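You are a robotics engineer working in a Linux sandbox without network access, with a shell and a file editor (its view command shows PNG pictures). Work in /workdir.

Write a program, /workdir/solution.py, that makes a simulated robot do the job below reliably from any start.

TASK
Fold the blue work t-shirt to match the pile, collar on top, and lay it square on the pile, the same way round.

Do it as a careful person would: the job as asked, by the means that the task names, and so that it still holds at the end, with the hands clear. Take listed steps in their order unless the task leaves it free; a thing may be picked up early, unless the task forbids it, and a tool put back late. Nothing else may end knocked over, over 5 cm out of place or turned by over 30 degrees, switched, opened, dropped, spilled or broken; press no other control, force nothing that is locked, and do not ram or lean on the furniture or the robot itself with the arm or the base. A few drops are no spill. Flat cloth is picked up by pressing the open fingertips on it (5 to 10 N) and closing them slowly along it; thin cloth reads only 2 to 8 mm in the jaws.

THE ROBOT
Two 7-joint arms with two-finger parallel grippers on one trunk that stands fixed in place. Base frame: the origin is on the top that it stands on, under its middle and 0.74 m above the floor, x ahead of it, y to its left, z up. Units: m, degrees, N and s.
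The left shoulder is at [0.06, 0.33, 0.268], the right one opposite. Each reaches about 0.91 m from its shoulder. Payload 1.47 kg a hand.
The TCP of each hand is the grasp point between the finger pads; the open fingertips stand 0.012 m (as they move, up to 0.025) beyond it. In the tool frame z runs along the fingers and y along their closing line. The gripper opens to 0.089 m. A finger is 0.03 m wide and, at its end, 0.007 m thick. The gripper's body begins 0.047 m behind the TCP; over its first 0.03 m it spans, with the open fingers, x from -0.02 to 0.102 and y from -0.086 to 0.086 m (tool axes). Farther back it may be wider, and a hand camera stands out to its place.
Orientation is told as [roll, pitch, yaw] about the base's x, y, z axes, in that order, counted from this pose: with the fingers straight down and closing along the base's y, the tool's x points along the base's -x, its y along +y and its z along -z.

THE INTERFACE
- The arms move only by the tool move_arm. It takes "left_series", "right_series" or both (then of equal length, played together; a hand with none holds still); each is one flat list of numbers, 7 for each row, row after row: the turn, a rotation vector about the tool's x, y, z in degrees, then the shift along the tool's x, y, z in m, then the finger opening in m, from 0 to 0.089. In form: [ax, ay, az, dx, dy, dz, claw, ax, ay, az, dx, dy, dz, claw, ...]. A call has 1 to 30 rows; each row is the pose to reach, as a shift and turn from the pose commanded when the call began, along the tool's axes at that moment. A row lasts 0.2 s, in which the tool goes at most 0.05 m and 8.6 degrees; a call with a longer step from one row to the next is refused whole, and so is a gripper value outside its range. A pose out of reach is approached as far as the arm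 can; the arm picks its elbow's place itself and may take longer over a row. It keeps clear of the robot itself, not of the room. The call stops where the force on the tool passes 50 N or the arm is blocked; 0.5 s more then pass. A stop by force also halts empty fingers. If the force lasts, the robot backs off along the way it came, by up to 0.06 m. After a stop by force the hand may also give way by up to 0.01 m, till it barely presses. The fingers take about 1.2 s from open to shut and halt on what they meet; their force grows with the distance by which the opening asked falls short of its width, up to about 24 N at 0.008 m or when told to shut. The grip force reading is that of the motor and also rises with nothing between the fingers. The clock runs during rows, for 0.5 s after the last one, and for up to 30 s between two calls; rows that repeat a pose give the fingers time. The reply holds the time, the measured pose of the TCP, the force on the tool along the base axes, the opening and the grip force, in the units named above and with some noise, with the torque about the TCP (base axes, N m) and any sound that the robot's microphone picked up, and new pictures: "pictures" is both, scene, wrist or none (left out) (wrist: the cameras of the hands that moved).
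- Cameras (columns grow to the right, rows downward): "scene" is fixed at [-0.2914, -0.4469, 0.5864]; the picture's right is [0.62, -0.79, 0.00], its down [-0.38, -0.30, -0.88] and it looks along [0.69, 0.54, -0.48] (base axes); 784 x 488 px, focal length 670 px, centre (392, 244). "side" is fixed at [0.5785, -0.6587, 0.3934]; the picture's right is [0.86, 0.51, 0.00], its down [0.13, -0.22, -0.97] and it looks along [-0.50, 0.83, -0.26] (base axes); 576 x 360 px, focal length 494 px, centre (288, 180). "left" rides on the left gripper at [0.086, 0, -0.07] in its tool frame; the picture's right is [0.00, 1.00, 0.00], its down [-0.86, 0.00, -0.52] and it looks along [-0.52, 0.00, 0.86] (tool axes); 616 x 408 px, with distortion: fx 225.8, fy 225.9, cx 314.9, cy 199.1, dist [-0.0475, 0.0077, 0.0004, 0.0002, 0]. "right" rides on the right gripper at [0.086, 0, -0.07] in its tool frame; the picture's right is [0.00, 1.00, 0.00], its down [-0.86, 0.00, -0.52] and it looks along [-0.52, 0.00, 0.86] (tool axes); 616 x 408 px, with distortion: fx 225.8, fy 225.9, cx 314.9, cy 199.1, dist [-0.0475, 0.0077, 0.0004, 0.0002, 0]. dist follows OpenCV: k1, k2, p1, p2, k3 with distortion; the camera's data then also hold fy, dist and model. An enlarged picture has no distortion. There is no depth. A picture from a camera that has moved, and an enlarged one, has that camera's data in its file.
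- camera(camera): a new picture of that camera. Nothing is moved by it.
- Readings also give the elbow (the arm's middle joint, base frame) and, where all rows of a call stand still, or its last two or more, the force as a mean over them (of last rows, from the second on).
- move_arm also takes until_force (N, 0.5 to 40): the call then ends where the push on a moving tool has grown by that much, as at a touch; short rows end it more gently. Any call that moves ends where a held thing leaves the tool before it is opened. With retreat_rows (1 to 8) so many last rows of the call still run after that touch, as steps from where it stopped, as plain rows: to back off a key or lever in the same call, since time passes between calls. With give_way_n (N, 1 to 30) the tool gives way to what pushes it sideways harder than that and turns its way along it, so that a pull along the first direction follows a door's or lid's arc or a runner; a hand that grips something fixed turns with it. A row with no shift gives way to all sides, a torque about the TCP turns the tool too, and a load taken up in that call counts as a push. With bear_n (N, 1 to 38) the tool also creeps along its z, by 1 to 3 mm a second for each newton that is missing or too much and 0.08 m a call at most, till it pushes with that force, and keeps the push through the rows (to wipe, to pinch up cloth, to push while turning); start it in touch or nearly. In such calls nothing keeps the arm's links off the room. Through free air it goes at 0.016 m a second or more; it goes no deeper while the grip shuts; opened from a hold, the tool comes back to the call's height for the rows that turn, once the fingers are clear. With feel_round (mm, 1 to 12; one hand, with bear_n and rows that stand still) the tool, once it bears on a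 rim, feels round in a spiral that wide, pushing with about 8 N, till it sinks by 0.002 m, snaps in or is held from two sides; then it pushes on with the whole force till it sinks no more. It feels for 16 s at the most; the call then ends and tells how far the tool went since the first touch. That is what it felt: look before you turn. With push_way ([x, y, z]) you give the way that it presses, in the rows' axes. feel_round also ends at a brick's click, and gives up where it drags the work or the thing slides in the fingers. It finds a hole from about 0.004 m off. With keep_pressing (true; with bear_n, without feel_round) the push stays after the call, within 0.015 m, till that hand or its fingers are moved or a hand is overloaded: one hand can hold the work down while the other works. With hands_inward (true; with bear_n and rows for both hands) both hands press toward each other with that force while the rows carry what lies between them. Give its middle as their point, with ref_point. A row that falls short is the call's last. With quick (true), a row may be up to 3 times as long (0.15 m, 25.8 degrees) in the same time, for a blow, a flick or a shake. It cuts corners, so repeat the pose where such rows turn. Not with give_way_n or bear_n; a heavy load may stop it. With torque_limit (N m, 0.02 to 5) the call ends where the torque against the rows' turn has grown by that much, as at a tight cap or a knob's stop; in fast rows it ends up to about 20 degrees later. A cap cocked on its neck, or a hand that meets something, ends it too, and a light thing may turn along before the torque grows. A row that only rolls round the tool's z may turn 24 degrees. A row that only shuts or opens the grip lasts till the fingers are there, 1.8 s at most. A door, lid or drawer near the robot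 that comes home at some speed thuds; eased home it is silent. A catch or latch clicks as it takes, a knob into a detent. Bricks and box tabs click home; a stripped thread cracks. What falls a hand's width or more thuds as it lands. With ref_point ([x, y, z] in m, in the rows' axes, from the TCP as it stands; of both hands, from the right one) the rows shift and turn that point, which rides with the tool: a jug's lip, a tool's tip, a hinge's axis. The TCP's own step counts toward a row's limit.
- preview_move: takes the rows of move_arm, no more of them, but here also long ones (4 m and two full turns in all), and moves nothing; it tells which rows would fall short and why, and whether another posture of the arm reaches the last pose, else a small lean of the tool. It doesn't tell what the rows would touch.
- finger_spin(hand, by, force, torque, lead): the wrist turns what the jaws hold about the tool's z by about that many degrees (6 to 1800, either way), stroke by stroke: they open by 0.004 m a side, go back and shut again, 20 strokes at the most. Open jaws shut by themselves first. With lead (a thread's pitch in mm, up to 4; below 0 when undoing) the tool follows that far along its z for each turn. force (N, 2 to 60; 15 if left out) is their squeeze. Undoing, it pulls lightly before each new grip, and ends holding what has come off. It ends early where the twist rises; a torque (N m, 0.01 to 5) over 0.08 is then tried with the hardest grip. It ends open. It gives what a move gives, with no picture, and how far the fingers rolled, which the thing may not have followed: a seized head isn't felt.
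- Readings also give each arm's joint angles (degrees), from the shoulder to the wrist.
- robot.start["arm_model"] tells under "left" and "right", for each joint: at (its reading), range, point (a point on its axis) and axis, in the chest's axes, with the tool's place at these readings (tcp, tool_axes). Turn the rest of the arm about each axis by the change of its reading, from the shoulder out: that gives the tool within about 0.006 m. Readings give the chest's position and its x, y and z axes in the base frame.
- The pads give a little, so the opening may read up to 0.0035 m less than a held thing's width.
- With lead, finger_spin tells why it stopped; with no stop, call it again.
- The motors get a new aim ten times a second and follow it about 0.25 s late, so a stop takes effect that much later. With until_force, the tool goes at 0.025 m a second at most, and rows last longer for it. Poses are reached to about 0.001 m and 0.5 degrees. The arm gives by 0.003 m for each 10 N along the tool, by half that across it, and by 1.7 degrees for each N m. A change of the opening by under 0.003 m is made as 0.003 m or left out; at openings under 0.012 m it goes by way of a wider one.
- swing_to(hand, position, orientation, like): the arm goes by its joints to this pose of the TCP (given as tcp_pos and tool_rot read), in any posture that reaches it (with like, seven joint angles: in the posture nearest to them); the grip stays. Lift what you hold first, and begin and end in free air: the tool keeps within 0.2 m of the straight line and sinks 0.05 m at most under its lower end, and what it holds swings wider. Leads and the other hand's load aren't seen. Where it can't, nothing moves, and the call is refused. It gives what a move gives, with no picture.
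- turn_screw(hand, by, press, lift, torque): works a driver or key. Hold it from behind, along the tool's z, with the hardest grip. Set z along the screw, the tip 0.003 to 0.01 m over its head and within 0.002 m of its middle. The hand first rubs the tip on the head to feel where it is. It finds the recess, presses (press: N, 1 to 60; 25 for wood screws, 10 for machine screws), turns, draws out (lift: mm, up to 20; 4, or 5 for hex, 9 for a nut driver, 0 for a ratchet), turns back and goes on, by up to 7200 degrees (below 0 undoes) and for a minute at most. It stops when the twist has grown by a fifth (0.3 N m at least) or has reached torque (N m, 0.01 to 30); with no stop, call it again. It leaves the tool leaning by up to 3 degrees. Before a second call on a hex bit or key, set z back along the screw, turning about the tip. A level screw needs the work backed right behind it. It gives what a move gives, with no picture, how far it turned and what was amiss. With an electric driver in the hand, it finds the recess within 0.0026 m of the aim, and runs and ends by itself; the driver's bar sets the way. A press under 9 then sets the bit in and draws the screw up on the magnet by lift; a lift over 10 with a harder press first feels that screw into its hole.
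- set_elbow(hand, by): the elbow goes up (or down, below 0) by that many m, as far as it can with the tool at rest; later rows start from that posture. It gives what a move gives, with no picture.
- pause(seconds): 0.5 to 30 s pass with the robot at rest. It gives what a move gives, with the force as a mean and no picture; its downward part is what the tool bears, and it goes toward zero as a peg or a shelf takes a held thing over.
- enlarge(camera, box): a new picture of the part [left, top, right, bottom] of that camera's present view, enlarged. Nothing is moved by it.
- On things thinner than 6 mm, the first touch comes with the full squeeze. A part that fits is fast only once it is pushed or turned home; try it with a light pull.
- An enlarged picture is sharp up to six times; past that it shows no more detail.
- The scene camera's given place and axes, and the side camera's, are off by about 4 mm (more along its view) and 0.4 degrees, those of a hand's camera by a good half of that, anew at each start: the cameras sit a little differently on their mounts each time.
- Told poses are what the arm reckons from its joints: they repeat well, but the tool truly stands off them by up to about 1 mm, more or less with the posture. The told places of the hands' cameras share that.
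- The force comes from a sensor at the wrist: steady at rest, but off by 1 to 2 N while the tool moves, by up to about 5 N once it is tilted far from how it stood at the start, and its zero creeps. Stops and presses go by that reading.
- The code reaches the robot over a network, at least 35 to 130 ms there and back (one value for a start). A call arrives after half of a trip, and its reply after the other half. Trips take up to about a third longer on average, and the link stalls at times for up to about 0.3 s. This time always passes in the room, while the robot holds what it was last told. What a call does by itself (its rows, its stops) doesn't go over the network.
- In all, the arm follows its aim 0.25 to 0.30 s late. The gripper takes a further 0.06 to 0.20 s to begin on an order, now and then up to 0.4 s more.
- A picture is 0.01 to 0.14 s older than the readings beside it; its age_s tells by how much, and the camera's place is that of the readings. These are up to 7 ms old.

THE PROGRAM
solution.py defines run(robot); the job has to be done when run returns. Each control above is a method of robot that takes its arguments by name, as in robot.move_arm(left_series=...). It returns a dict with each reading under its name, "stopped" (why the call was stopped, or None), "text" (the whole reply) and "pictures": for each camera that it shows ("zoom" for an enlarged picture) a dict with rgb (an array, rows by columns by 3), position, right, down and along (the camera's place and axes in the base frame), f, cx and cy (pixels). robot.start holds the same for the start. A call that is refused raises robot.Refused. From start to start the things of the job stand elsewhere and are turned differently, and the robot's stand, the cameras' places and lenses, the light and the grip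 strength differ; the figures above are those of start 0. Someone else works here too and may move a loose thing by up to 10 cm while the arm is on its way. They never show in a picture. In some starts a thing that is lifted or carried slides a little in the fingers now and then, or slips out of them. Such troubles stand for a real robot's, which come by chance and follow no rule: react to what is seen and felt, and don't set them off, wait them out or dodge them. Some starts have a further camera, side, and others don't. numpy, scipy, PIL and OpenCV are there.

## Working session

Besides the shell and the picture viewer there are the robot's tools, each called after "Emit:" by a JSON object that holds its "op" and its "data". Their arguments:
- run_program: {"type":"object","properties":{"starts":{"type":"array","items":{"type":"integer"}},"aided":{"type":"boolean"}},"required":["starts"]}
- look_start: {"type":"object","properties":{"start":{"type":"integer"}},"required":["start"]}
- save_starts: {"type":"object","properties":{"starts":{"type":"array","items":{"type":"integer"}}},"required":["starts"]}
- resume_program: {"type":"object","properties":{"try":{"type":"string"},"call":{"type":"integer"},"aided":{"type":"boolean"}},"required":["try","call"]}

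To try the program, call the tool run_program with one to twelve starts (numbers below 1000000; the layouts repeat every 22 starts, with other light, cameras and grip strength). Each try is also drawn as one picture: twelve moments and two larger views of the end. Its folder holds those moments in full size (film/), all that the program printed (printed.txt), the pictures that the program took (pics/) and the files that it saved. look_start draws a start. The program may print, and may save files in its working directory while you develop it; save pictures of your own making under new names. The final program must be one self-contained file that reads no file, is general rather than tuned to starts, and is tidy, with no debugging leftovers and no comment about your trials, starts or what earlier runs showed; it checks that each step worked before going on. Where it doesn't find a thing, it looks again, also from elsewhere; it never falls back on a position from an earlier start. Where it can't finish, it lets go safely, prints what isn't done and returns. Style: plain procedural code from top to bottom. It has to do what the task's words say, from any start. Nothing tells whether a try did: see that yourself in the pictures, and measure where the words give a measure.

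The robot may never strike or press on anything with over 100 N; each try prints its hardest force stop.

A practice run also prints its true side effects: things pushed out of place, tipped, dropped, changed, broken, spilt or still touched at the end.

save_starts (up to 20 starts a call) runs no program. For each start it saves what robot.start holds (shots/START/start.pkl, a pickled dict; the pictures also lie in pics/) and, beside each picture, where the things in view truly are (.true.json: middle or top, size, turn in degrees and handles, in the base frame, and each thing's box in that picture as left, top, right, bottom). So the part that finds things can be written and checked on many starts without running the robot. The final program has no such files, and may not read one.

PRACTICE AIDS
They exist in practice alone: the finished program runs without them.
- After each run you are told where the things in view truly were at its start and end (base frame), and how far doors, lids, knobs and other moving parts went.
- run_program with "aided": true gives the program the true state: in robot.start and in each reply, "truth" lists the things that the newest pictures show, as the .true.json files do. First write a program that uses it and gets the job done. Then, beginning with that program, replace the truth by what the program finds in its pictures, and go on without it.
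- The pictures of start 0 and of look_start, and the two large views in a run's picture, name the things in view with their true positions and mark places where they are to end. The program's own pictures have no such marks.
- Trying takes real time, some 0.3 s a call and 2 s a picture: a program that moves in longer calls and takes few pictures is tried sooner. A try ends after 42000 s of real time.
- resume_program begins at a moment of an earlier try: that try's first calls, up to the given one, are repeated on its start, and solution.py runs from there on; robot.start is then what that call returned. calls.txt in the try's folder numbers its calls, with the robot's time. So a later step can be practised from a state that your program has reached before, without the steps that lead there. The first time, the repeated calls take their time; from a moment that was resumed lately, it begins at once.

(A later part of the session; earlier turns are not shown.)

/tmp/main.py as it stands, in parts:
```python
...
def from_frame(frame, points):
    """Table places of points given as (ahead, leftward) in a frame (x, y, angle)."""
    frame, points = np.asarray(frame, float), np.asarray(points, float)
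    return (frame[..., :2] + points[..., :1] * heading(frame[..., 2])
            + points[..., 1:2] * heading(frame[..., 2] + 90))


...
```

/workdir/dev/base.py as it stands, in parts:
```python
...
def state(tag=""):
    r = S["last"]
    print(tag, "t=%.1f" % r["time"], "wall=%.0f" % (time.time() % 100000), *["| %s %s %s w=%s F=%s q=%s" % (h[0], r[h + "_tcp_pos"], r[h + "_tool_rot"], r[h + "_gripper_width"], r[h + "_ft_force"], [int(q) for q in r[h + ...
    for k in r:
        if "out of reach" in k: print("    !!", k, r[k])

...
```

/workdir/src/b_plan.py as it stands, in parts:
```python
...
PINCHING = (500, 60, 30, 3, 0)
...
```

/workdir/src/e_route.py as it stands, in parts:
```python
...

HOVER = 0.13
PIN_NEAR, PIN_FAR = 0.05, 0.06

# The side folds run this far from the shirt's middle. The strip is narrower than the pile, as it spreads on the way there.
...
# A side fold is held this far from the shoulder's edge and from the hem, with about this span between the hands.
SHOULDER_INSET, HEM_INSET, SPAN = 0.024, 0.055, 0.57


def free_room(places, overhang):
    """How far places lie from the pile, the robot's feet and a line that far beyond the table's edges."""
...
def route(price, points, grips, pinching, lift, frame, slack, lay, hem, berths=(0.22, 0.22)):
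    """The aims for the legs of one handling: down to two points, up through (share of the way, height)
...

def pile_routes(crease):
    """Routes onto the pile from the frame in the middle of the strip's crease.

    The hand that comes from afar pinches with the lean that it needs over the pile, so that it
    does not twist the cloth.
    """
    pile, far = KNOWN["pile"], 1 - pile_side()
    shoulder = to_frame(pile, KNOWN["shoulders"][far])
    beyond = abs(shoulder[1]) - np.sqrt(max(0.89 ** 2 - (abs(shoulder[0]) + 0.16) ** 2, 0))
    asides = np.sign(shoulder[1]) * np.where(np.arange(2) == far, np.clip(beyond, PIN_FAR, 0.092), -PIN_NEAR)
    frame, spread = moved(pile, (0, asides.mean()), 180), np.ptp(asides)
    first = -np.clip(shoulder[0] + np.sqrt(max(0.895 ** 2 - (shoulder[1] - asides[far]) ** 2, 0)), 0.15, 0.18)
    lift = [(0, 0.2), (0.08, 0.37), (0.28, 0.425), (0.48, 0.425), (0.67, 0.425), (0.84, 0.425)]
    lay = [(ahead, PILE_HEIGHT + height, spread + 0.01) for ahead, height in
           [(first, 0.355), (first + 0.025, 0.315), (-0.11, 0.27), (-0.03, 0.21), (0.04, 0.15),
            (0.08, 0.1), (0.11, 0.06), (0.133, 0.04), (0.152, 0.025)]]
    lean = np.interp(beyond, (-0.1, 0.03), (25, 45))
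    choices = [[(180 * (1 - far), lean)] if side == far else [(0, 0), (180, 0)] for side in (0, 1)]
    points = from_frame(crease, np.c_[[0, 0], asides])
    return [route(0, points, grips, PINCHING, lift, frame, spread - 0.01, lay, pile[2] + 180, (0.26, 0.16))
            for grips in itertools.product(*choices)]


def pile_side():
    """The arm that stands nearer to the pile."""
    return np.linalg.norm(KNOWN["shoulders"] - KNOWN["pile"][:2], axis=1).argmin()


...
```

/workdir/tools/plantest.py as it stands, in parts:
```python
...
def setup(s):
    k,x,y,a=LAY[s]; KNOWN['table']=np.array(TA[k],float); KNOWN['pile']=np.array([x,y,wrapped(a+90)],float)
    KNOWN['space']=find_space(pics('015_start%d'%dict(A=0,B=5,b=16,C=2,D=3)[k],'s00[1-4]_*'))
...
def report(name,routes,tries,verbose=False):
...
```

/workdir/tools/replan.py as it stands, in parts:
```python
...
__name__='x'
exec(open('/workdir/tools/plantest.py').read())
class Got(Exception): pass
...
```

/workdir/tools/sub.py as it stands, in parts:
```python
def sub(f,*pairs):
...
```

```bash
cd /workdir && cat src/f_steps.py; cat tools/plantest.py; cat /tmp/a.txt | tail -30
```

```text
# ---------------------------------------------------------------- looking round

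# The lean and the outward turn of the resting hands for one look after another.
LOOKS = ((5, 0), (30, 0), (20, 45))


def overview(look):
    withdraw()
    swing(posture_for(rest_aims(*look)))
    return hand_pictures()


def look_for_shirt(height):
    """Pictures from above the table and the cells that the shirt covers."""
    pictures = []
    for look in LOOKS:
        pictures += overview(look)
        cloth = find_shirt(pictures, height)
        if cloth is not None:
            return pictures, cloth
    raise Setback("the shirt is not to be seen on the table", survey)


def view_of_pile():
    """A picture from straight above the pile."""
    side, aims = pile_side(), rest_aims()
    way = KNOWN["pile"][:2] - KNOWN["shoulders"][side]
    reach = max(np.linalg.norm(way) - 0.06, 0.315)
    aims[side] = aim((*KNOWN["shoulders"][side] + reach * heading(bearing(way)), 0.49), bearing(way), EXACT, min(90 * reach - 22, 18))
    set_out(posture_for(aims))
    return hand_pictures([side])


def measure_pile():
    """Take the pile's place and turn anew, from the print on its top shirt."""
    pictures = view_of_pile()
    KNOWN["space"] = np.maximum(KNOWN["space"], find_space(pictures))
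    top = ndimage.binary_fill_holes(blue_map(pictures, GRID, PILE_HEIGHT) > BLUE)
    lettering = find_print(pictures, (depth_in(top) > 0.03) & (outside(KNOWN["pile"], FOLDED, GRID) < 0.04), PILE_HEIGHT)
    if lettering is None:
        raise Setback("the pile is not where it was", survey)
    KNOWN["pile"] = moved(lettering, (LETTERING_BEHIND, 0))


# ---------------------------------------------------------------- the parts of a handling

def approach(plans, cloth):
    """Hover over the cloth for the best plan that the robot finds in reach; gives that plan."""
    for plan in plans:
        if plan["clash"] < 3:
            set_out(plan["run"][0])
            if shortfall(plan["run"][1:]) < 0.003:
                break
    else:
        raise Setback("the arms do not reach")
    for side, picture in enumerate(hand_pictures()):
        near = np.linalg.norm(GRID - plan["aims"]["down"][-1][side, :2], axis=-1) < 0.08
        tint = blueness(picture, GRID[near], 0.008)
        if np.mean(((tint > BLUE) != cloth[near])[np.isfinite(tint)]) > 0.25:
            raise Setback("the shirt has been moved")
    return plan


def take(plan, opening, least):
    """Pinch the cloth and lift it; the jaws must read that width at least, which tells how many layers they have."""
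    KNOWN.update(jaws=opening, plan=plan)
    follow(plan["down"], 0.02)
    pinch(opening)
    check_grip(least)
    for postures in plan["lift"][:1], plan["lift"][1:]:
        follow(postures)
        check_grip(0.0015)


def draw_taut(plan):
    """Part the hands till the cloth pulls, and fit the rest of the plan to that spread."""
    slack, wide = (np.subtract(*plan["aims"][leg][-1][:, :3]) for leg in ("lift", "apart"))
    across, reserve = wide / np.linalg.norm(wide), np.linalg.norm(wide - slack)
    rows = np.zeros((2, 16, 7))
    for side, sign in enumerate((0.5, -0.5)):
        rows[side, :, 3:6] = np.linspace(0, sign * reserve * across @ pose_now(side)[1], 17)[1:]
    call("move_arm", left_series=rows[0].ravel().tolist(), right_series=rows[1].ravel().tolist(), until_force=3)
    check_grip(0.001)
    left, right = (held_point(place + FINGERTIP * axes[:, 2], axes) for place, axes in map(pose_now, (0, 1)))
    spread = (left - right) @ across - reserve / 7
    aims = np.concatenate([plan["aims"][leg] for leg in ("apart", "apart", "lay", "away")])
    excess = np.maximum((aims[:, 0, :3] - aims[:, 1, :3]) @ across - spread, 0)
    aims[:, :, :3] -= excess[:, None, None] * [across / 2, -across / 2]
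    guess = np.concatenate([[readings("joint angles")] * 2, plan["lay"], plan["away"]])
    run = solve(aims, guess, 15, np.arange(len(aims))[:, None] > 0)[1]
    plan.update(lay=run[2:-1], away=run[-1:])


def lay_down(plan, pace=0.04):
    follow(plan["lay"][:3], pace)
    follow(plan["lay"][3:], pace)
    check_grip(0.001)
    set_jaws([0.035])
    KNOWN.update(plan=None, hem=plan["hem"], sleeves=[plan["hem"] + 90])
    follow(plan["away"])


def stand_back():
    """Take the cloth back to where it was pinched and let go of it."""
    plan, KNOWN["plan"] = KNOWN["plan"], None
    if plan is None:
        return
    run = np.concatenate([plan["lift"], plan["lay"]])
    if tips_now()[:, 2].min() > 0.04:
        reached = np.linalg.norm(tips_of(run) - tips_now(), axis=-1).sum(1).argmin()
        for posture in *run[:reached][::-1], plan["down"].mean(0):
            follow(posture[None])
    set_jaws([0.035])
    follow(plan["hover"])


# ---------------------------------------------------------------- the steps

def survey():
    """Find the table and the pile."""
    swing(posture_for(rest_aims()))
    pictures = hand_pictures()
    for look in LOOKS[1:]:
        pictures += overview(look)
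        table, contrast = find_table(pictures)
        pile, filled = find_pile(pictures)
        if contrast > 0.1 and filled > 0.82:
            break
    else:
        raise Setback("the table or the pile is not to be seen")
    KNOWN.update(table=table, pile=pile, hem=0 if abs(pile[2]) > 90 else 180, sleeves=range(0, 180, 3), back_up=False)
    KNOWN["space"] = find_space(pictures)
    measure_pile()


def open_hem():
    """Hang the shirt from its sleeves and lay it down with its hem open."""
    _, cloth = look_for_shirt(0.012)
    ends = left_first(far_ends(cloth, KNOWN["sleeves"]))
    routes = sleeve_routes(ends, 180 if (abs(KNOWN["hem"]) < 90) != KNOWN["back_up"] else 0)
    plan = approach(ranked(routes, 30), cloth)
    take(plan, 0.045, 0.0015)
    draw_taut(plan)
    lay_down(plan)
    KNOWN["back_up"] = False


def lay_flat():
    """Hang the shirt from its hem and lay it down flat."""
    _, cloth = look_for_shirt(0.004)
    corners = hem_corners(cloth, KNOWN["hem"])
    if not 0.2 < np.linalg.norm(corners[0] - corners[1]) < SHIRT_WIDTH + 0.04:
        raise Setback("the hem's corners are not to be seen", open_hem)
    hem = wrapped(bearing(corners[0] - corners[1]) - 90)
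    points = corners - (0.04 + 0.006 * min(KNOWN["retries"], 2)) * heading(hem + np.array([45, -45]))
    plan = approach(ranked(hem_routes(points, 0 if abs(hem) < 90 else 180), 15), cloth)
    take(plan, 0.05, 0.0025)
    draw_taut(plan)
    lay_down(plan)


def fold_sides():
    """Fold both sides of the shirt under it."""
    _, cloth = look_for_shirt(0.004)
    corners = hem_corners(cloth, KNOWN["hem"])
    collar = bearing(corners[0] - corners[1]) + 90
    neck, misfit = find_neck(cloth, collar)
    sides = np.array([edge_along(cloth, corners.mean(0) + HEM_INSET * heading(collar), collar + turn) for turn in (90, -90)])
    if abs(np.linalg.norm(sides[0] - sides[1]) - SHIRT_WIDTH) > 0.06:
        raise Setback("the hem does not lie open", open_hem)
    if misfit > 0.012:
        raise Setback("the shoulders do not lie flat", lay_flat)
    waist = (*sides.mean(0), collar)
    lines = [np.array([edge_along(cloth, from_frame(neck, (-0.1, 0.94 * aside)), neck[2]) - SHOULDER_INSET * heading(neck[2]),
                       edge_along(cloth, from_frame(waist, (0, aside)), collar + 180) + HEM_INSET * heading(collar)])
             for aside in (FOLD_ASIDE, -FOLD_ASIDE)]
    plan = approach(ranked(strip_routes(lines), 30), cloth)
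    take(plan, 0.06, 0.0025)
    draw_taut(plan)
    lay_down(plan)


def lay_on_pile():
    """Halve the shirt and lay it on the pile."""
    measure_pile()
    pictures, cloth = look_for_shirt(0.008)
    lettering = find_print(pictures, depth_in(cloth) > 0.02, 0.012)
    if lettering is None:
        KNOWN["back_up"] = np.ptp(GRID[cloth] @ heading(KNOWN["hem"])) > SHIRT_LENGTH - 0.08
        raise Setback("the print is not on top", lay_flat)
    sides = np.array([[edge_along(cloth, from_frame(lettering, (ahead, 0)), lettering[2] + turn) for turn in (90, -90)]
                      for ahead in np.linspace(-0.3, 0.14, 12)])
    if np.abs(np.linalg.norm(sides[:, 0] - sides[:, 1], axis=1) - 2 * FOLD_ASIDE).max() > 0.05:
        raise Setback("the sides are not folded evenly", lay_flat)
    slope, aside = np.polyfit(*to_frame(lettering, sides.mean(1)).T, 1)
    crease = moved(moved(lettering, (0, aside), np.degrees(slope)), (-0.108, 0))
    plan = approach(ranked(pile_routes(crease), 60), cloth)
    take(plan, 0.07, 0.0025)
    draw_taut(plan)
    lay_down(plan, 0.02)


def check_pile():
    """Have the folded shirt lie square on the pile."""
    pile, pictures = KNOWN["pile"], view_of_pile()
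    withdraw()
    lettering = find_print(pictures, outside(pile, FOLDED, GRID) < -0.02, PILE_HEIGHT + 0.03)
    if lettering is None:
        raise Setback("the print is not on top")
    patches = ndimage.label(ndimage.binary_opening(blue_map(pictures, GRID, PILE_HEIGHT + 0.01) > BLUE, iterations=2))[0]
    stack = GRID[patches == np.median(patches[outside(pile, FOLDED, GRID) < 0])]
    overhang = outside(pile, FOLDED + 0.01, stack).max()
    shift = np.abs(to_frame(pile, from_frame(lettering, (LETTERING_BEHIND, 0)))).max()
    turn = abs(wrapped(lettering[2] - pile[2]))
    if overhang > 0.025 or shift > 0.03 or turn > 10:
        raise Setback(f"it hangs over by {overhang:.3f} m, and its print is {shift:.3f} m and {turn:.0f} degrees off")


def begin(robot):
    chest = np.array(robot.start["chest position"])
    arms = [{name: np.array(value, float) for name, value in robot.start["arm_model"][hand].items()} for hand in HANDS]
    KNOWN.update(robot=robot, reply=robot.start, chest=chest, arms=arms, jaws=WIDE_OPEN, plan=None,
                 shoulders=np.array([(chest + arm["point"][0])[:2] for arm in arms]),
                 space=np.ones(GRID.shape[:2]), pile=np.array([9.0, 9.0, 0.0]))
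    for side, mirror in enumerate((1, -1)):
        upright = arm_chain(side, np.zeros((1, 7)))[1][0, RIDES_ON]
        arms[side]["balls"] = np.einsum("bji,bj->bi", upright, ARM_BALLS[:, 1:4] * [1, mirror, 1])


def run(robot):
    begin(robot)
    steps = [survey, open_hem, lay_flat, fold_sides, lay_on_pile, check_pile]
    done, setbacks = 0, []
    while done < len(steps) and len(setbacks) < 7:
        try:
            stand_back()
            KNOWN["retries"] = setbacks.count(done)
            steps[done]()
            done += 1
        except (Setback, robot.Refused) as setback:
            print(f"Setback in {steps[done].__name__}: {setback.args[0]}")
            setbacks.append(done)
            done = min([done] + [steps.index(step) for step in setback.args[1:] if step in steps])
    if done < len(steps):
        stand_back()
        withdraw()
        print("Not done:", *[step.__doc__ for step in steps[done:]])
exec(open('/workdir/tools/off.py').read())
TR=pickle.load(open('dev/truth.pkl','rb')); start(0)
TA=dict(A=(.138,-.187,90),B=(.303,-.173,135),b=(.236,-.17,135),C=(.26,.185,90),D=(.238,.11,90))
LAY={0:('A',.188,-.59,87),6:('A',.192,-.576,84),10:('A',.142,-.569,91),1:('B',.596,-.427,127),5:('B',.547,-.457,142),9:('B',.641,-.33,134),11:('B',.582,-.392,129),12:('B',.559,-.438,128),15:('b',.558,-.352,140),16:('b',.528,-.394,124),18:('B',.578,-.427,131),19:('B',.563,-.407,139),21:('B',.54,-.445,123),
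2:('C',.234,.57,-94),7:('C',.22,.58,-90),17:('C',.26,.58,-87),3:('D',.36,-.25,96),4:('D',.36,-.254,90),8:('D',.35,-.26,99),13:('D',.36,-.25,83),14:('D',.36,-.23,87),20:('D',.35,-.24,98)}
def setup(s):
    k,x,y,a=LAY[s]; KNOWN['table']=np.array(TA[k],float); KNOWN['pile']=np.array([x,y,wrapped(a+90)],float)
    KNOWN['space']=find_space(pics('015_start%d'%dict(A=0,B=5,b=16,C=2,D=3)[k],'s00[1-4]_*'))
NAMES=sum([[h+n for n in ['tip']*3+['level']+['twist']*2+['lean']*3+['lim%d'%i for i in range(1,8)]+['reg']*2+['low%d'%i for i in range(23)]+['edge%d'%i for i in range(4,23)]+['stand%d'%i for i in range(4,23)]+['self%d'%i for i in range(11,23)]] for h in 'LR'],[])+['stretch']+['cross%d'%i for i in range(23)]
def balls_of(i,q):
    pl,tu,_,_=arm_chain(i,q); return pl[:,RIDES_ON]+np.einsum('nbij,bj->nbi',tu[:,RIDES_ON],KNOWN['arms'][i]['balls'])
def fine(run): return np.concatenate([run[:-1]+t*np.diff(run,axis=0) for t in (0,.25,.5,.75,1)])
def gap(a,ra,b,rb): return (np.linalg.norm(a[:,:,None]-b[:,None],axis=-1)-ra[:,None]-rb).min()
def room_gap(run):
    T=KNOWN['table']; p=to_frame(T,KNOWN['pile'][:2]); su=np.sign(p[0]); sv=np.sign(heading(KNOWN['pile'][2])@heading(T[2]+90))
    r=RADII; w=[];c=[]; BB=[]; st=[]
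    for i in (0,1):
        b3=balls_of(i,fine(run)[:,i]); BB.append(b3); b=to_frame(T,b3)*[su,sv]; st+=[gap(b3[:,4:],r[4:],STAND_BALLS[None,:,:3],STAND_BALLS[:,3]),gap(b3[:,11:],r[11:],b3[:,:5],r[:5])]
        w.append((.62-b[...,0]-r).min()); c.append((np.hypot(np.maximum(b[...,0]+.4,0),np.maximum(.38-b[...,1],0))-r).min())
    return round(min(w),3),round(min(c),3),'body',round(min(st),3),'arms',round(gap(BB[0],r,BB[1],r),3)
def real(run):
    out=[run[0].copy()]
    for a,b in zip(run,run[1:]):
        Q=np.repeat(out[-1][None],4,0)
        for i in (0,1):
            _,_,tp,tl=arm_chain(i,np.array([a[i],b[i]])); q=out[-1][i]; S=Slerp([0,1],Rotation.from_matrix(tl))
            for k,t in enumerate((.25,.5,.75,1)):
                T=S(t).as_matrix(); P=tp[0]+t*(tp[1]-tp[0])
                for _ in range(2):
                    pl,tu,tip,tool=[x[0] for x in arm_chain(i,q[None])]; ax=np.einsum('kij,kj->ki',tu,KNOWN['arms'][i]['axis'])
                    J=np.c_[np.cross(ax,tip-pl),ax].T; q=q+np.degrees(J.T@np.linalg.solve(J@J.T+1e-4*np.eye(6),np.r_[P-tip,Rotation.from_matrix(T@tool.T).as_rotvec()]))
                Q[k,i]=q
        out+=list(Q)
    return np.array(out)[::4]
def realinfo(run):
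    r=real(run); return 'dq %d hard %.1f'%(np.abs(r-run).max(),crowding(r,0))+' '+' '.join(x if isinstance(x,str) else '%.3f'%x for x in room_gap(r))
_route=route; route=lambda *a:dict(_route(*a),frame=a[5])
def report(name,routes,tries,verbose=False):
    t=time.process_time(); P=ranked(routes,tries); p=P[0]; run=p['run']; aims=np.concatenate(list(p['aims'].values())); F=faults(run,aims,1)**2
    top=sorted([(F[:,j].sum(),NAMES[j],F[:,j].argmax()) for j in range(F.shape[1])])[::-1][:4]
    err=max(np.linalg.norm(held_point(*arm_chain(i,run[:,i])[2:])-aims[:,i,:3],axis=1)[aims[:,i,5]>=100].max() for i in (0,1))
    W=[way_up(p[k][0]) for k in ('hover','away')]
    print(' ',name,'%.0fs'%(time.process_time()-t),[round(p['cost']) for p in P],'price %.0f'%p['price'],p['frame'],'err %.3f'%err,realinfo(run),' '.join('%s@%d:%.0f'%(n,k,v) for v,n,k in top if v>2),
          *['WAY '+realinfo(w) for w in (W[0][::-1],W[1]) if crowding(real(w),.3)>.2 or min(room_gap(real(w))[:2])<.015],flush=True)
    if verbose: print(np.c_[run[:,0],run[:,1],F.sum(1)].round().astype(int))
    return p
def strip_of(p,flat):
    f=p['frame']; sh=np.argmin(to_frame(flat,p['aims']['hover'][0])[:,0]); return moved(f,(0,0),90*np.sign(to_frame(f,p['aims']['away'][0][sh])[1]))
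if __name__=='__main__':
  for s in map(int,sys.argv[2].split(',')):
    setup(s); print(s,LAY[s]); w=sys.argv[1]; v='v' in w
    oc=np.array(TR[s]['blue work t-shirt'][s]['own_corners'])[2:,:2]; ends=left_first(oc+(oc[::-1]-oc)*.04)
    R=sleeve_routes(ends,180 if abs(KNOWN['pile'][2])>90 else 0); f1=(report('P1',R,30,v) if '1' in w else R[0])['frame']
    R=hem_routes(hands_at(f1,.02,.425),0 if heading(KNOWN['pile'][2])[0]<0 else 180)
    f2=(report('P2',R,15,v) if '2' in w else R[0])['frame']
    if not set(w)&set('34'): continue
    oc_=[]; _oc=globals().get('_oc',onward_cost); onward_cost=lambda c:(oc_.append((c,_oc(c))),oc_[-1][1])[1]
    R=strip_routes([from_frame(f2,[(.05,k*.118),(.32,k*.125)]) for k in (-1,1)])
    print('   strips',*[(c.round(2).tolist(),round(r['price']-o),round(o)) for (c,o),r in zip(oc_,R[::8])])
    p=report('P3',R,30,v)
    if '4' in w: report('P4',pile_routes(moved(strip_of(p,f2),(-.04,0))),60,v)
10 ('A', 0.142, -0.569, 91)
   strips ([0.36, -0.13, 90.0], 4, 11) ([0.26, 0.04, 70.0], 8, 13) ([0.36, 0.13, -90.0], 4, 31) ([0.26, -0.04, -70.0], 8, 20)
  P3 24s [27, 27, 27, 27] price 15 [  0.358  -0.088 180.   ] err 0.000 dq 2 hard 0.0 0.338 0.150 body 0.061 arms 0.047 
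  P4 41s [44, 47, 252] price 0 [ 0.142 -0.564  1.   ] err 0.001 dq 8 hard 0.0 0.032 0.151 body 0.021 arms 0.009 Rlevel@12:9 cross20@1:3 Ltwist@9:3 Rtwist@12:2
0 ('A', 0.188, -0.59, 87)
   strips ([0.35, -0.15, 90.0], 4, 13) ([0.26, 0.04, 70.0], 8, 12) ([0.36, 0.13, -90.0], 4, 27) ([0.26, -0.04, -70.0], 8, 17)
  P3 25s [28, 28, 29] price 17 [  0.352  -0.106 180.   ] err 0.000 dq 3 hard 0.0 0.295 0.167 body 0.057 arms 0.042 
  P4 39s [21, 26] price 0 [  0.189  -0.571 357.   ] err 0.001 dq 3 hard 0.0 0.036 0.159 body 0.036 arms 0.014 
2 ('C', 0.234, 0.57, -94)
   strips ([0.42, -0.02, 85.0], 3, 16) ([0.34, 0.03, 65.0], 4, 9) ([0.41, 0.11, -90.0], 3, 7) ([0.39, 0.09, -110.0], 4, 7)
  P3 24s [20, 20, 20, 20] price 10 [0.406 0.068 0.   ] err 0.000 dq 0 hard 0.0 0.328 0.065 body 0.056 arms 0.076 
  P4 40s [38] price 0 [  0.234   0.564 176.   ] err 0.003 dq 2 hard 0.0 0.036 0.295 body 0.023 arms 0.018 Rlevel@18:9 Rtwist@18:4 Rtwist@18:4
3 ('D', 0.36, -0.25, 96)
   strips ([0.4, 0.21, 95.0], 3, 51) ([0.37, 0.23, 75.0], 5, 51) ([0.4, 0.3, -90.0], 4, 292) ([0.37, 0.29, -110.0], 6, 35)
  P3 22s [48, 48, 64, 64] price 41 [  0.352   0.248 -20.   ] err 0.000 dq 0 hard 0.0 0.036 0.111 body 0.096 arms 0.046 
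  P4 37s [38, 39, 43] price 0 [ 0.359 -0.245  6.   ] err 0.002 dq 4 hard 0.0 0.054 0.053 body 0.056 arms 0.005 Rlean@1:5 cross20@2:5 Rtwist@1:4 Rlevel@1:4
```

```bash
cd /workdir && cat tools/p4plan.py; cat tools/off.py; cat dev/log.py; cat tools/sub.py
```

```text
exec(open('tools/replan.py').read())
def show(p,detail=True):
  run=np.concatenate([p[k] for k in p['aims']]); aims=np.concatenate(list(p['aims'].values()))
  F=faults(run,aims,1)**2; top=sorted([(F[:,j].sum(),NAMES[j],F[:,j].argmax()) for j in range(F.shape[1])])[::-1][:7]
  print(' cost',round(p['cost']),realinfo(run),' '.join('%s@%d:%.1f'%(n,k,v) for v,n,k in top if v>.3))
  if detail:
    for i in (0,1):
      _,_,tp,T=arm_chain(i,run[:,i]); I=lambda a:' '.join('%3d'%x for x in np.round(a))
      o=heading(bearing(aims[:,i,:2]-aims[:,1-i,:2])); print('   out  ',I(np.degrees(np.arctan2(-(T[:,:2,2]*o).sum(1),-T[:,2,2]))),'\n   twist',I(wrapped(bearing(T[:,:2,1])-bearing(aimed_axes(aims[:,i])[:,:2,1]))),'\n   roll ',I(np.degrees(np.arcsin(T[:,2,1]))),'\n   err  ',I(1000*np.linalg.norm(held_point(tp,T)-aims[:,i,:3],axis=1)))
    print(run[[2,-2]].round().reshape(2,14))
if sys.argv[0].endswith('p4plan.py'):
 for s in sys.argv[2:]:
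  P=replan(s.replace('/','_start'),'lay_on_pile'); print(s,KNOWN['pile'],[round(q['cost']) for q in P])
  for p in P[:int(sys.argv[1])]: show(p)
import sys,time,pickle,os,glob; sys.path.insert(0,'/workdir/tools')
os.environ['OPENBLAS_NUM_THREADS']='1'; os.environ['OMP_NUM_THREADS']='1'
import viz
exec(''.join(open(f).read() for f in sorted(glob.glob('/workdir/src/*.py'))))
np.set_printoptions(linewidth=200,suppress=True,precision=3)
class _R:
    class Refused(Exception): pass
def start(s=0):
    r=_R(); r.start=pickle.load(open(f'/workdir/shots/{s%22}/start.pkl','rb')); begin(r)
def pics(d,pat): return [viz.load(f) for f in sorted(glob.glob(f'/workdir/runs/{d}/{pat}.pkl'))]
def surveyed(d):
    start(int(d.split('start')[1])); P=pics(d,'s00[1-4]_survey*')
    KNOWN['table']=find_table(P)[0]; KNOWN['space']=find_space(P); KNOWN['pile']=find_pile(P)[0]; return P


# ================= development wrapper
import builtins, pickle, time, traceback
DEV = {"n": 0, "calls": 0, "step": ""}
np.set_printoptions(linewidth=200, suppress=True, precision=3)

def log(*a):
    with open("log.txt", "a") as f:
        builtins.print("[%d %.0f]" % (DEV["calls"], KNOWN["reply"]["time"]), *a, file=f)

def keep(p, name, truth=None):
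    DEV["n"] += 1
    q = dict(p); q["truth"] = truth; q["rgb"] = cv2.imencode(".png", p["rgb"])[1]
    q["known"] = {k: KNOWN.get(k) for k in ("table", "pile")}
    pickle.dump(q, open("s%03d_%s_%s.pkl" % (DEV["n"], DEV["step"], name), "wb"))

_call = call
def call(control, **a):
    try:
        r = _call(control, **a)
    except Exception as e:
        DEV["calls"] += 1
        log("REFUSED", control, a.get("hand"), np.round(a.get("like", 0)), str(e)[:300]); raise
    DEV["calls"] += 1
    if r.get("stopped"): log("  stop", r["stopped"][:60]) if "until_force" in a else log("STOPPED", control, r["stopped"], *readings("joint angles").round())
    for k in r:
        if "reach" in k or "short" in k: log("  !!", control, k, str(r[k])[:400])
        if "sound" in k and r[k]: log("  sound", r[k])
    if control in ("camera", "enlarge"):
        for k, p in r["pictures"].items():
            keep(p, DEV.get("tag", "") + k + ("T" if p["position"][2] > 0.53 and k in HANDS and KNOWN["jaws"] > .08 else ""), r.get("truth"))
    return r

def snap(tag):
    DEV["tag"] = tag + "_"
    for c in DEV["cams"]: call("camera", camera=c)
    DEV["tag"] = ""

def wrap(name, before=None, after=None):
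    f = globals()[name]
    def g(*a, **k):
        if before: before(*a, **k)
        t = time.process_time(); r = f(*a, **k); DEV["dt"] = time.process_time() - t
        if after: after(r, *a, **k)
        return r
    g.__name__ = name; g.__doc__ = f.__doc__
    globals()[name] = g

def _tips(): return np.array([p + FINGERTIP * R[:, 2] for p, R in map(pose_now, (0, 1))])

def _followed(r, postures, *a, **k):
    if not len(postures): return
    want = np.array([arm_chain(i, postures[-1:, i])[2][0] for i in (0, 1)])
    log(" at", *_tips(), "err", np.linalg.norm(_tips() - want, axis=1), "dq", np.abs(readings("joint angles") - postures[-1]).max(1).round(), "w", readings("gripper_width") * 1000, "F", np.linalg.norm(readings("ft_force"), axis=1).round())
    if KNOWN["jaws"] < 0.01 and 0.21 < _tips()[0, 2] < 0.36: snap("z%02d" % (100 * _tips()[0, 2]))
wrap("follow", after=_followed)
wrap("pinch", after=lambda r, *a, **k: log(" pinched", *_tips(), readings("gripper_width") * 1000))
wrap("ranked", after=lambda r, routes, tries, keep=4: keep > 2 and log(" plans", len(routes), "%.1fs" % DEV["dt"], [round(p['cost']) for p in r], "price %.0f" % r[0]['price'], r[0]['hem'], r[0]['aims'].get('away',[np.zeros((2,3))])[0][:,:2].ravel()))
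for _n in ("find_table", "find_pile", "find_print", "far_ends", "hem_corners", "find_neck", "shortfall"):
    wrap(_n, after=lambda r, *a, _n=_n, **k: log(" ", _n, str(r).replace("\n", "")))

def zoom(cam, centre, size, tag):
    p = _call("camera", camera=cam)["pictures"][cam]; DEV["calls"] += 1
    r = np.array(centre) - p["position"]; d = r @ p["along"]
    x, y = r @ p["right"] / d, r @ p["down"] / d; k = p.get("dist", [0, 0]); q = x * x + y * y; s = 1 + q * (k[0] + q * k[1])
    u, v, h = p["cx"] + p["f"] * x * s, p["cy"] + p["f"] * y * s, p["f"] * size / d; H, W = p["rgb"].shape[:2]
    box = [int(max(u - h, 0)), int(max(v - h, 0)), int(min(u + h, W)), int(min(v + h, H))]
    if d > 0 and box[2] - box[0] > 30 and box[3] - box[1] > 30:
        DEV["tag"] = tag + cam + "_"; call("enlarge", camera=cam, box=box); DEV["tag"] = ""

def _packed(r, *a):
    if DEV["step"] == "check_pile":
        for cam in list(HANDS) + DEV["cams"]: zoom(cam, [*KNOWN["pile"][:2], .07], .27, "pack")
wrap("view_of_pile", after=_packed)
wrap("way_up", after=lambda r, *a, **k: crowding(as_followed(r), 0.4) > 0.3 and log("  way crowded", round(crowding(as_followed(r), 0.4), 1), round(crowding(as_followed(r), 0), 1)))
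def _lean(): return np.array([np.degrees(np.arccos(-pose_now(i)[1][2, 2])) for i in (0, 1)]).round()
def _spread(): return np.linalg.norm(np.subtract(*[held_point(p + FINGERTIP * R[:, 2], R) for p, R in map(pose_now, (0, 1))]))
def _taut(r, plan):
    log(" taut %.3f -> %.3f" % (DEV["slack"], _spread()), "lean", _lean(), "w", readings("gripper_width") * 1000, "dF", np.linalg.norm(readings("ft_force") - DEV["F"], axis=1).round(1)); snap("z%02d" % (100 * _tips()[0, 2]))
wrap("draw_taut", lambda p: DEV.update(slack=_spread(), F=readings("ft_force")), _taut)

def _enter(n):
    def f(*a, **k):
        DEV["step"] = n
        log("==", n, a, "wall %d" % (time.time() - DEV["t0"]))
        pickle.dump(({k: v for k, v in KNOWN.items() if k not in ("robot", "reply", "space", "plan")}, np.float16(KNOWN["space"]), a), open("known_%d.pk" % DEV["calls"], "wb"))
    return f
for _n in [n for n in ("survey", "open_hem", "lay_flat", "fold_sides", "lay_on_pile", "check_pile", "recover") if n in globals()]:
    wrap(_n, _enter(_n), lambda r, *a, _n=_n, **k: log("   ->", _n, r))

def print(*a): builtins.print(*a); log("PRINT", *a)
_run = run
def run(robot):
    DEV["t0"] = time.time()
    DEV["cams"] = [c for c in ("scene", "side") if c in robot.start["pictures"]] or ["scene"]
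    KNOWN["reply"] = robot.start
    try:
        globals().get("experiment", _run)(robot)
    except Exception:
        log(traceback.format_exc())
    log("END wall %d" % (time.time() - DEV["t0"]))
def sub(f,*pairs):
    f=f if '/' in f else 'src/'+f
    s=open(f).read()
    for a,b in zip(pairs[::2],pairs[1::2]):
        if isinstance(a,tuple): i=s.index(a[0]); j=s.index(a[1],i) if a[1] else len(s); s=s[:i]+b+s[j:]
        else:
            assert a in s,(f,a); s=s.replace(a,b)
    open(f,'w').write(s)
```

```bash
cd /workdir && cat > /tmp/dgrip.py <<'E'
import sys; sys.argv=sys.argv
src=open('/workdir/tools/plantest.py').read().split("if __name__")[0]; exec(src)
import inspect
txt=open('/workdir/src/e_route.py').read(); txt=txt[txt.index('def pile_routes'):txt.index('def pile_side')]
txt=txt.replace("    points = from_frame(crease","    choices = CH\n    points = from_frame(crease"); exec(txt)
s=int(sys.argv[1]); setup(s)
# left is far in D.  left: 0 = camera outward ; right: 180 = camera outward
for crease in ([.4,.21,92.],[.37,.29,-110.]):
  for L,R in [((180,25),(180,0)),((180,25),(0,0)),((0,-25),(180,0)),((0,-13),(180,-13)),((0,0),(180,-25)),((0,0),(0,25)),((180,18),(0,18)),((180,13),(180,-13)),((0,-13),(0,13))]:
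    CH=[[L],[R]]
    report('%s %s %s'%(crease,L,R),pile_routes(np.array(crease)),14)
E
(python3 /tmp/dgrip.py 13 > /tmp/a.txt &  python3 /tmp/dgrip.py 8 > /tmp/b.txt; wait); cat /tmp/a.txt /tmp/b.txt | cut -c1-230
```

```text
  [0.4, 0.21, 92.0] (180, 25) (180, 0) 14s [133, 12358] price 0 [  0.361  -0.245 353.   ] err 0.005 dq 1 hard 0.0 0.033 0.180 body 0.095 arms 0.008 Rlevel@15:31 Rtwist@13:24 Rtwist@11:20 Llean@10:17
  [0.4, 0.21, 92.0] (180, 25) (0, 0) 15s [72, 96, 104, 14060] price 0 [  0.361  -0.245 353.   ] err 0.002 dq 11 hard 0.0 0.033 0.086 body 0.085 arms 0.009 Rtwist@9:22 Llean@10:8 Llean@11:3 Rlean@10:3
  [0.4, 0.21, 92.0] (0, -25) (180, 0) 14s [129, 133] price 0 [  0.361  -0.245 353.   ] err 0.005 dq 2 hard 0.0 0.033 0.163 body 0.067 arms 0.007 Rlevel@15:31 Rtwist@14:23 Rtwist@11:18 Llean@10:18
  [0.4, 0.21, 92.0] (0, -13) (180, -13) 14s [129, 7402] price 0 [  0.361  -0.245 353.   ] err 0.004 dq 2 hard 0.0 0.034 0.164 body 0.047 arms 0.007 Rlevel@15:30 Rtwist@14:21 Llean@10:20 Rtwist@10:15
  [0.4, 0.21, 92.0] (0, 0) (180, -25) 14s [158, 5899, 6357] price 0 [  0.361  -0.245 353.   ] err 0.003 dq 2 hard 0.0 0.033 0.146 body 0.034 arms 0.010 Rlevel@15:29 Llean@10:20 Rtwist@14:18 Rlean@12:16
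  [0.4, 0.21, 92.0] (0, 0) (0, 25) 13s [104, 108, 109, 114] price 0 [  0.361  -0.245 353.   ] err 0.003 dq 3 hard 0.0 0.035 0.099 body 0.120 arms -0.000 Rtwist@9:44 Rlean@10:12 Llean@10:7 Rtwist@9:5
  [0.4, 0.21, 92.0] (180, 18) (0, 18) 13s [109, 136] price 0 [  0.361  -0.245 353.   ] err 0.003 dq 10 hard 0.0 0.025 0.141 body 0.084 arms 0.009 Rtwist@13:22 Llean@10:18 Rlean@10:9 Rlean@2:6
  [0.4, 0.21, 92.0] (180, 13) (180, -13) 12s [131, 7215, 7336] price 0 [  0.361  -0.245 353.   ] err 0.004 dq 1 hard 0.0 0.034 0.174 body 0.086 arms 0.007 Rlevel@15:30 Rtwist@14:21 Llean@10:18 Rtwist@10:16
  [0.4, 0.21, 92.0] (0, -13) (0, 13) 14s [83, 107, 107] price 0 [  0.361  -0.245 353.   ] err 0.004 dq 2 hard 0.0 0.033 0.093 body 0.097 arms 0.010 Rtwist@9:25 Llean@10:9 Rlean@10:7 Llean@13:5
  [0.37, 0.29, -110.0] (180, 25) (180, 0) 13s [47, 49, 55, 102] price 0 [  0.361  -0.245 353.   ] err 0.002 dq 2 hard 0.0 0.049 0.049 body 0.060 arms 0.003 Rlevel@1:7 cross20@2:7 Rtwist@1:6 Rlean@1:4
  [0.37, 0.29, -110.0] (180, 25) (0, 0) 14s [138, 149, 157] price 0 [  0.361  -0.245 353.   ] err 0.004 dq 4 hard 1.5 0.043 0.058 body 0.082 arms -0.009 cross20@2:22 Rtwist@1:19 Rlevel@1:16 Rlean@1:7
  [0.37, 0.29, -110.0] (0, -25) (180, 0) 14s [16] price 0 [  0.361  -0.245 353.   ] err 0.000 dq 3 hard 0.0 0.049 0.053 body 0.056 arms 0.012 Llean@2:2 Rlean@2:2
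  [0.37, 0.29, -110.0] (0, -13) (180, -13) 14s [12] price 0 [  0.361  -0.245 353.   ] err 0.000 dq 2 hard 0.0 0.048 0.052 body 0.062 arms 0.012 
  [0.37, 0.29, -110.0] (0, 0) (180, -25) 13s [11, 1760] price 0 [  0.361  -0.245 353.   ] err 0.001 dq 2 hard 0.0 0.037 0.054 body 0.064 arms 0.013 
  [0.37, 0.29, -110.0] (0, 0) (0, 25) 13s [60, 61] price 0 [  0.361  -0.245 353.   ] err 0.002 dq 3 hard 0.0 0.034 0.056 body 0.053 arms 0.002 Rtwist@1:15 Rlevel@1:10 cross21@2:6 Rtip@2:3
  [0.37, 0.29, -110.0] (180, 18) (0, 18) 14s [113, 120, 123] price 0 [  0.361  -0.245 353.   ] err 0.004 dq 2 hard 0.5 0.035 0.052 body 0.072 arms -0.005 Rtwist@1:18 cross20@2:17 Rlevel@1:14 cross19@2:5
  [0.37, 0.29, -110.0] (180, 13) (180, -13) 14s [37, 41] price 0 [  0.361  -0.245 353.   ] err 0.002 dq 3 hard 0.0 0.048 0.053 body 0.059 arms 0.004 Rlevel@1:6 cross20@2:6 Rtwist@1:5
  [0.37, 0.29, -110.0] (0, -13) (0, 13) 14s [58, 112] price 0 [  0.361  -0.245 353.   ] err 0.002 dq 4 hard 0.0 0.045 0.055 body 0.050 arms 0.002 Rtwist@2:13 Rlevel@2:9 cross21@2:7 Llim4@2:3
  [0.4, 0.21, 92.0] (180, 25) (180, 0) 14s [172, 251, 387] price 0 [ 0.349 -0.255  9.   ] err 0.003 dq 4 hard 0.0 0.036 0.161 body 0.020 arms -0.003 Rlevel@14:34 Rtwist@13:22 Rtwist@13:19 Rlean@10:15
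  [0.4, 0.21, 92.0] (180, 25) (0, 0) 14s [113, 115, 125, 14472] price 0 [ 0.349 -0.255  9.   ] err 0.004 dq 9 hard 0.0 0.029 0.118 body 0.076 arms 0.008 Rtwist@9:40 Llean@10:11 Rlevel@11:6 Rlean@11:5
  [0.4, 0.21, 92.0] (0, -25) (180, 0) 14s [274, 299, 358, 546] price 0 [ 0.349 -0.255  9.   ] err 0.004 dq 9 hard 0.0 0.049 0.134 body 0.017 arms -0.016 Rtwist@18:65 Rlean@9:19 Rlevel@17:16 Rtwist@8:13
  [0.4, 0.21, 92.0] (0, -13) (180, -13) 14s [238, 473, 669] price 0 [ 0.349 -0.255  9.   ] err 0.004 dq 9 hard 0.0 0.050 0.107 body 0.035 arms -0.003 Rtwist@18:78 Rlevel@17:18 Rlean@9:17 Rtwist@8:14
  [0.4, 0.21, 92.0] (0, 0) (180, -25) 14s [184, 367, 426] price 0 [ 0.349 -0.255  9.   ] err 0.005 dq 3 hard 0.0 0.032 0.148 body 0.023 arms 0.009 Rtwist@10:32 Rlevel@16:30 Rtwist@15:28 Rlean@12:15
  [0.4, 0.21, 92.0] (0, 0) (0, 25) 14s [698, 2508, 3946, 10792] price 0 [ 0.349 -0.255  9.   ] err 0.001 dq 21 hard 60.2 -0.011 0.158 body 0.124 arms 0.012 Llean@9:4 Llean@2:3
  [0.4, 0.21, 92.0] (180, 18) (0, 18) 13s [104, 133, 1145, 23173] price 0 [ 0.349 -0.255  9.   ] err 0.003 dq 6 hard 0.0 0.019 0.128 body 0.037 arms 0.009 Rtwist@13:44 Rlean@11:10 Rlevel@9:4 Llean@2:4
  [0.4, 0.21, 92.0] (180, 13) (180, -13) 13s [193, 197] price 0 [ 0.349 -0.255  9.   ] err 0.005 dq 4 hard 0.0 0.034 0.162 body 0.042 arms -0.004 Rtwist@9:39 Rlevel@14:37 Rtwist@13:25 Llean@12:17
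  [0.4, 0.21, 92.0] (0, -13) (0, 13) 14s [116, 137, 237, 10056] price 0 [ 0.349 -0.255  9.   ] err 0.003 dq 6 hard 0.0 0.027 0.097 body 0.041 arms 0.010 Rtwist@9:53 Rlean@10:11 Rlevel@11:6 Llean@9:5
  [0.37, 0.29, -110.0] (180, 25) (180, 0) 13s [47, 47, 59] price 0 [ 0.349 -0.255  9.   ] err 0.002 dq 4 hard 0.0 0.047 0.052 body 0.058 arms 0.003 cross20@2:7 Rlevel@1:6 Rtwist@1:6 Rlean@1:4
  [0.37, 0.29, -110.0] (180, 25) (0, 0) 14s [138, 141, 141, 156] price 0 [ 0.349 -0.255  9.   ] err 0.004 dq 3 hard 1.9 0.035 0.051 body 0.074 arms -0.011 cross20@2:22 Rtwist@1:19 Rlevel@1:14 Rlean@1:6
  [0.37, 0.29, -110.0] (0, -25) (180, 0) 14s [17] price 0 [ 0.349 -0.255  9.   ] err 0.000 dq 4 hard 0.0 0.051 0.050 body 0.063 arms 0.012 Llean@2:2 Rlean@2:2
  [0.37, 0.29, -110.0] (0, -13) (180, -13) 14s [12, 15, 16] price 0 [ 0.349 -0.255  9.   ] err 0.000 dq 4 hard 0.0 0.037 0.050 body 0.064 arms 0.012 
  [0.37, 0.29, -110.0] (0, 0) (180, -25) 13s [13, 1624] price 0 [ 0.349 -0.255  9.   ] err 0.001 dq 3 hard 0.0 0.037 0.051 body 0.065 arms 0.013 
  [0.37, 0.29, -110.0] (0, 0) (0, 25) 13s [60] price 0 [ 0.349 -0.255  9.   ] err 0.002 dq 7 hard 0.0 0.038 0.053 body 0.052 arms 0.003 Rtwist@2:14 Rlevel@2:9 cross21@2:6 Rtip@2:3
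  [0.37, 0.29, -110.0] (180, 18) (0, 18) 14s [108, 111] price 0 [ 0.349 -0.255  9.   ] err 0.004 dq 3 hard 0.5 0.035 0.050 body 0.076 arms -0.006 Rtwist@1:18 cross20@2:17 Rlevel@1:13 cross19@2:5
  [0.37, 0.29, -110.0] (180, 13) (180, -13) 14s [37, 39, 40] price 0 [ 0.349 -0.255  9.   ] err 0.002 dq 4 hard 0.0 0.038 0.050 body 0.063 arms 0.004 cross20@2:6 Rlevel@1:6 Rtwist@1:5
  [0.37, 0.29, -110.0] (0, -13) (0, 13) 15s [54, 60] price 0 [ 0.349 -0.255  9.   ] err 0.002 dq 2 hard 0.0 0.037 0.158 body 0.014 arms 0.003 Rtwist@2:9 Rlevel@2:8 cross21@2:6 Llim4@1:2
```

```bash
cd /workdir && python3 - <<'E'
import sys; sys.path.insert(0,'tools')
from sub import sub
sub('e_route.py',
'''HOVER = 0.13
PIN_NEAR, PIN_FAR = 0.05, 0.06
''','''HOVER = 0.13
''',
'''SHOULDER_INSET, HEM_INSET, SPAN = 0.024, 0.055, 0.57
''','''SHOULDER_INSET, HEM_INSET, SPAN = 0.024, 0.055, 0.57
# The hand that is near the pile and the other hold the strip this far from its middle. Held wider, its sides swing out.
PIN_NEAR, PIN_FAR = 0.05, 0.06
''',
'''    does not twist the cloth.
''','''    does not twist the cloth. Where it needs none, both hands may lean a little to make room for each other.
''',
('''    choices = [[(180 * (1 - far), lean)]''','''def pile_side'''),
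'''    choices = list(itertools.product(*[[(180 * (1 - far), lean)] if side == far else [(0, 0), (180, 0)] for side in (0, 1)]))
    if beyond < -0.1:
        choices.append([(0, -13), (180, -13)])
    points = from_frame(crease, np.c_[[0, 0], asides])
    return [route(0, points, grips, PINCHING, lift, frame, spread - 0.01, lay, pile[2] + 180, (0.26, 0.16))
            for grips in choices]


''')
E
(python3 tools/plantest.py 34 3,4,8 > /tmp/a.txt & python3 tools/plantest.py 34 13,14,20 > /tmp/b.txt; wait); cat /tmp/a.txt /tmp/b.txt | cut -c1-250
```

```text
3 ('D', 0.36, -0.25, 96)
   strips ([0.4, 0.21, 95.0], 3, 49) ([0.37, 0.23, 75.0], 5, 2418) ([0.4, 0.3, -90.0], 4, 133) ([0.37, 0.29, -110.0], 6, 8)
  P3 26s [20, 20, 47] price 14 [  0.352   0.248 -20.   ] err 0.000 dq 0 hard 0.0 0.036 0.111 body 0.096 arms 0.046 
  P4 43s [10, 38, 42] price 0 [ 0.359 -0.245  6.   ] err 0.000 dq 2 hard 0.0 0.048 0.050 body 0.066 arms 0.014 
4 ('D', 0.36, -0.254, 90)
   strips ([0.4, 0.2, 95.0], 3, 13) ([0.37, 0.22, 75.0], 5, 36) ([0.41, 0.28, -90.0], 4, 33) ([0.37, 0.29, -110.0], 6, 8)
  P3 27s [20, 20, 26] price 14 [  0.352   0.248 -20.   ] err 0.000 dq 0 hard 0.0 0.036 0.111 body 0.096 arms 0.046 
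  P4 45s [10, 39] price 0 [ 0.36  -0.249  0.   ] err 0.000 dq 2 hard 0.0 0.048 0.050 body 0.064 arms 0.014 
8 ('D', 0.35, -0.26, 99)
   strips ([0.4, 0.2, 95.0], 3, 41) ([0.37, 0.22, 75.0], 5, 43) ([0.4, 0.3, -90.0], 4, 130) ([0.37, 0.28, -110.0], 6, 8)
  P3 25s [20, 20, 47] price 14 [  0.352   0.242 -20.   ] err 0.000 dq 0 hard 0.0 0.036 0.109 body 0.096 arms 0.046 
  P4 41s [11, 15, 33, 37] price 0 [ 0.349 -0.255  9.   ] err 0.000 dq 3 hard 0.0 0.037 0.050 body 0.064 arms 0.014 
13 ('D', 0.36, -0.25, 83)
   strips ([0.4, 0.22, 95.0], 3, 18) ([0.37, 0.22, 75.0], 5, 23) ([0.42, 0.29, -90.0], 4, 40) ([0.37, 0.3, -110.0], 6, 12)
  P3 26s [25, 25, 32, 32] price 19 [  0.352   0.26  -20.   ] err 0.000 dq 0 hard 0.0 0.036 0.114 body 0.096 arms 0.046 
  P4 43s [15, 54] price 0 [  0.361  -0.245 353.   ] err 0.001 dq 2 hard 0.0 0.048 0.052 body 0.060 arms 0.012 Rlevel@1:2
14 ('D', 0.36, -0.23, 87)
   strips ([0.4, 0.23, 95.0], 3, 19) ([0.37, 0.23, 75.0], 5, 19) ([0.41, 0.31, -90.0], 4, 100) ([0.35, 0.31, -70.0], 7, 200)
  P3 27s [33, 33, 36] price 22 [  0.394   0.272 185.   ] err 0.000 dq 5 hard 0.0 0.084 0.050 body 0.018 arms 0.032 
  P4 45s [8736, 9407] price 0 [  0.36   -0.225 357.   ] err 0.000 dq 142 hard 1373.9 -0.119 0.084 body 0.069 arms 0.008 Llean@2:3 Llean@2:2
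20 ('D', 0.35, -0.24, 98)
   strips ([0.39, 0.22, 95.0], 3, 46) ([0.37, 0.24, 75.0], 5, 45) ([0.4, 0.31, -85.0], 4, 343) ([0.37, 0.3, -110.0], 6, 10)
  P3 24s [23, 23] price 17 [  0.352   0.26  -20.   ] err 0.000 dq 0 hard 0.0 0.036 0.114 body 0.096 arms 0.046 
  P4 42s [15, 16, 54] price 0 [ 0.349 -0.235  8.   ] err 0.001 dq 3 hard 0.0 0.049 0.051 body 0.062 arms 0.011 Rlevel@1:2
```

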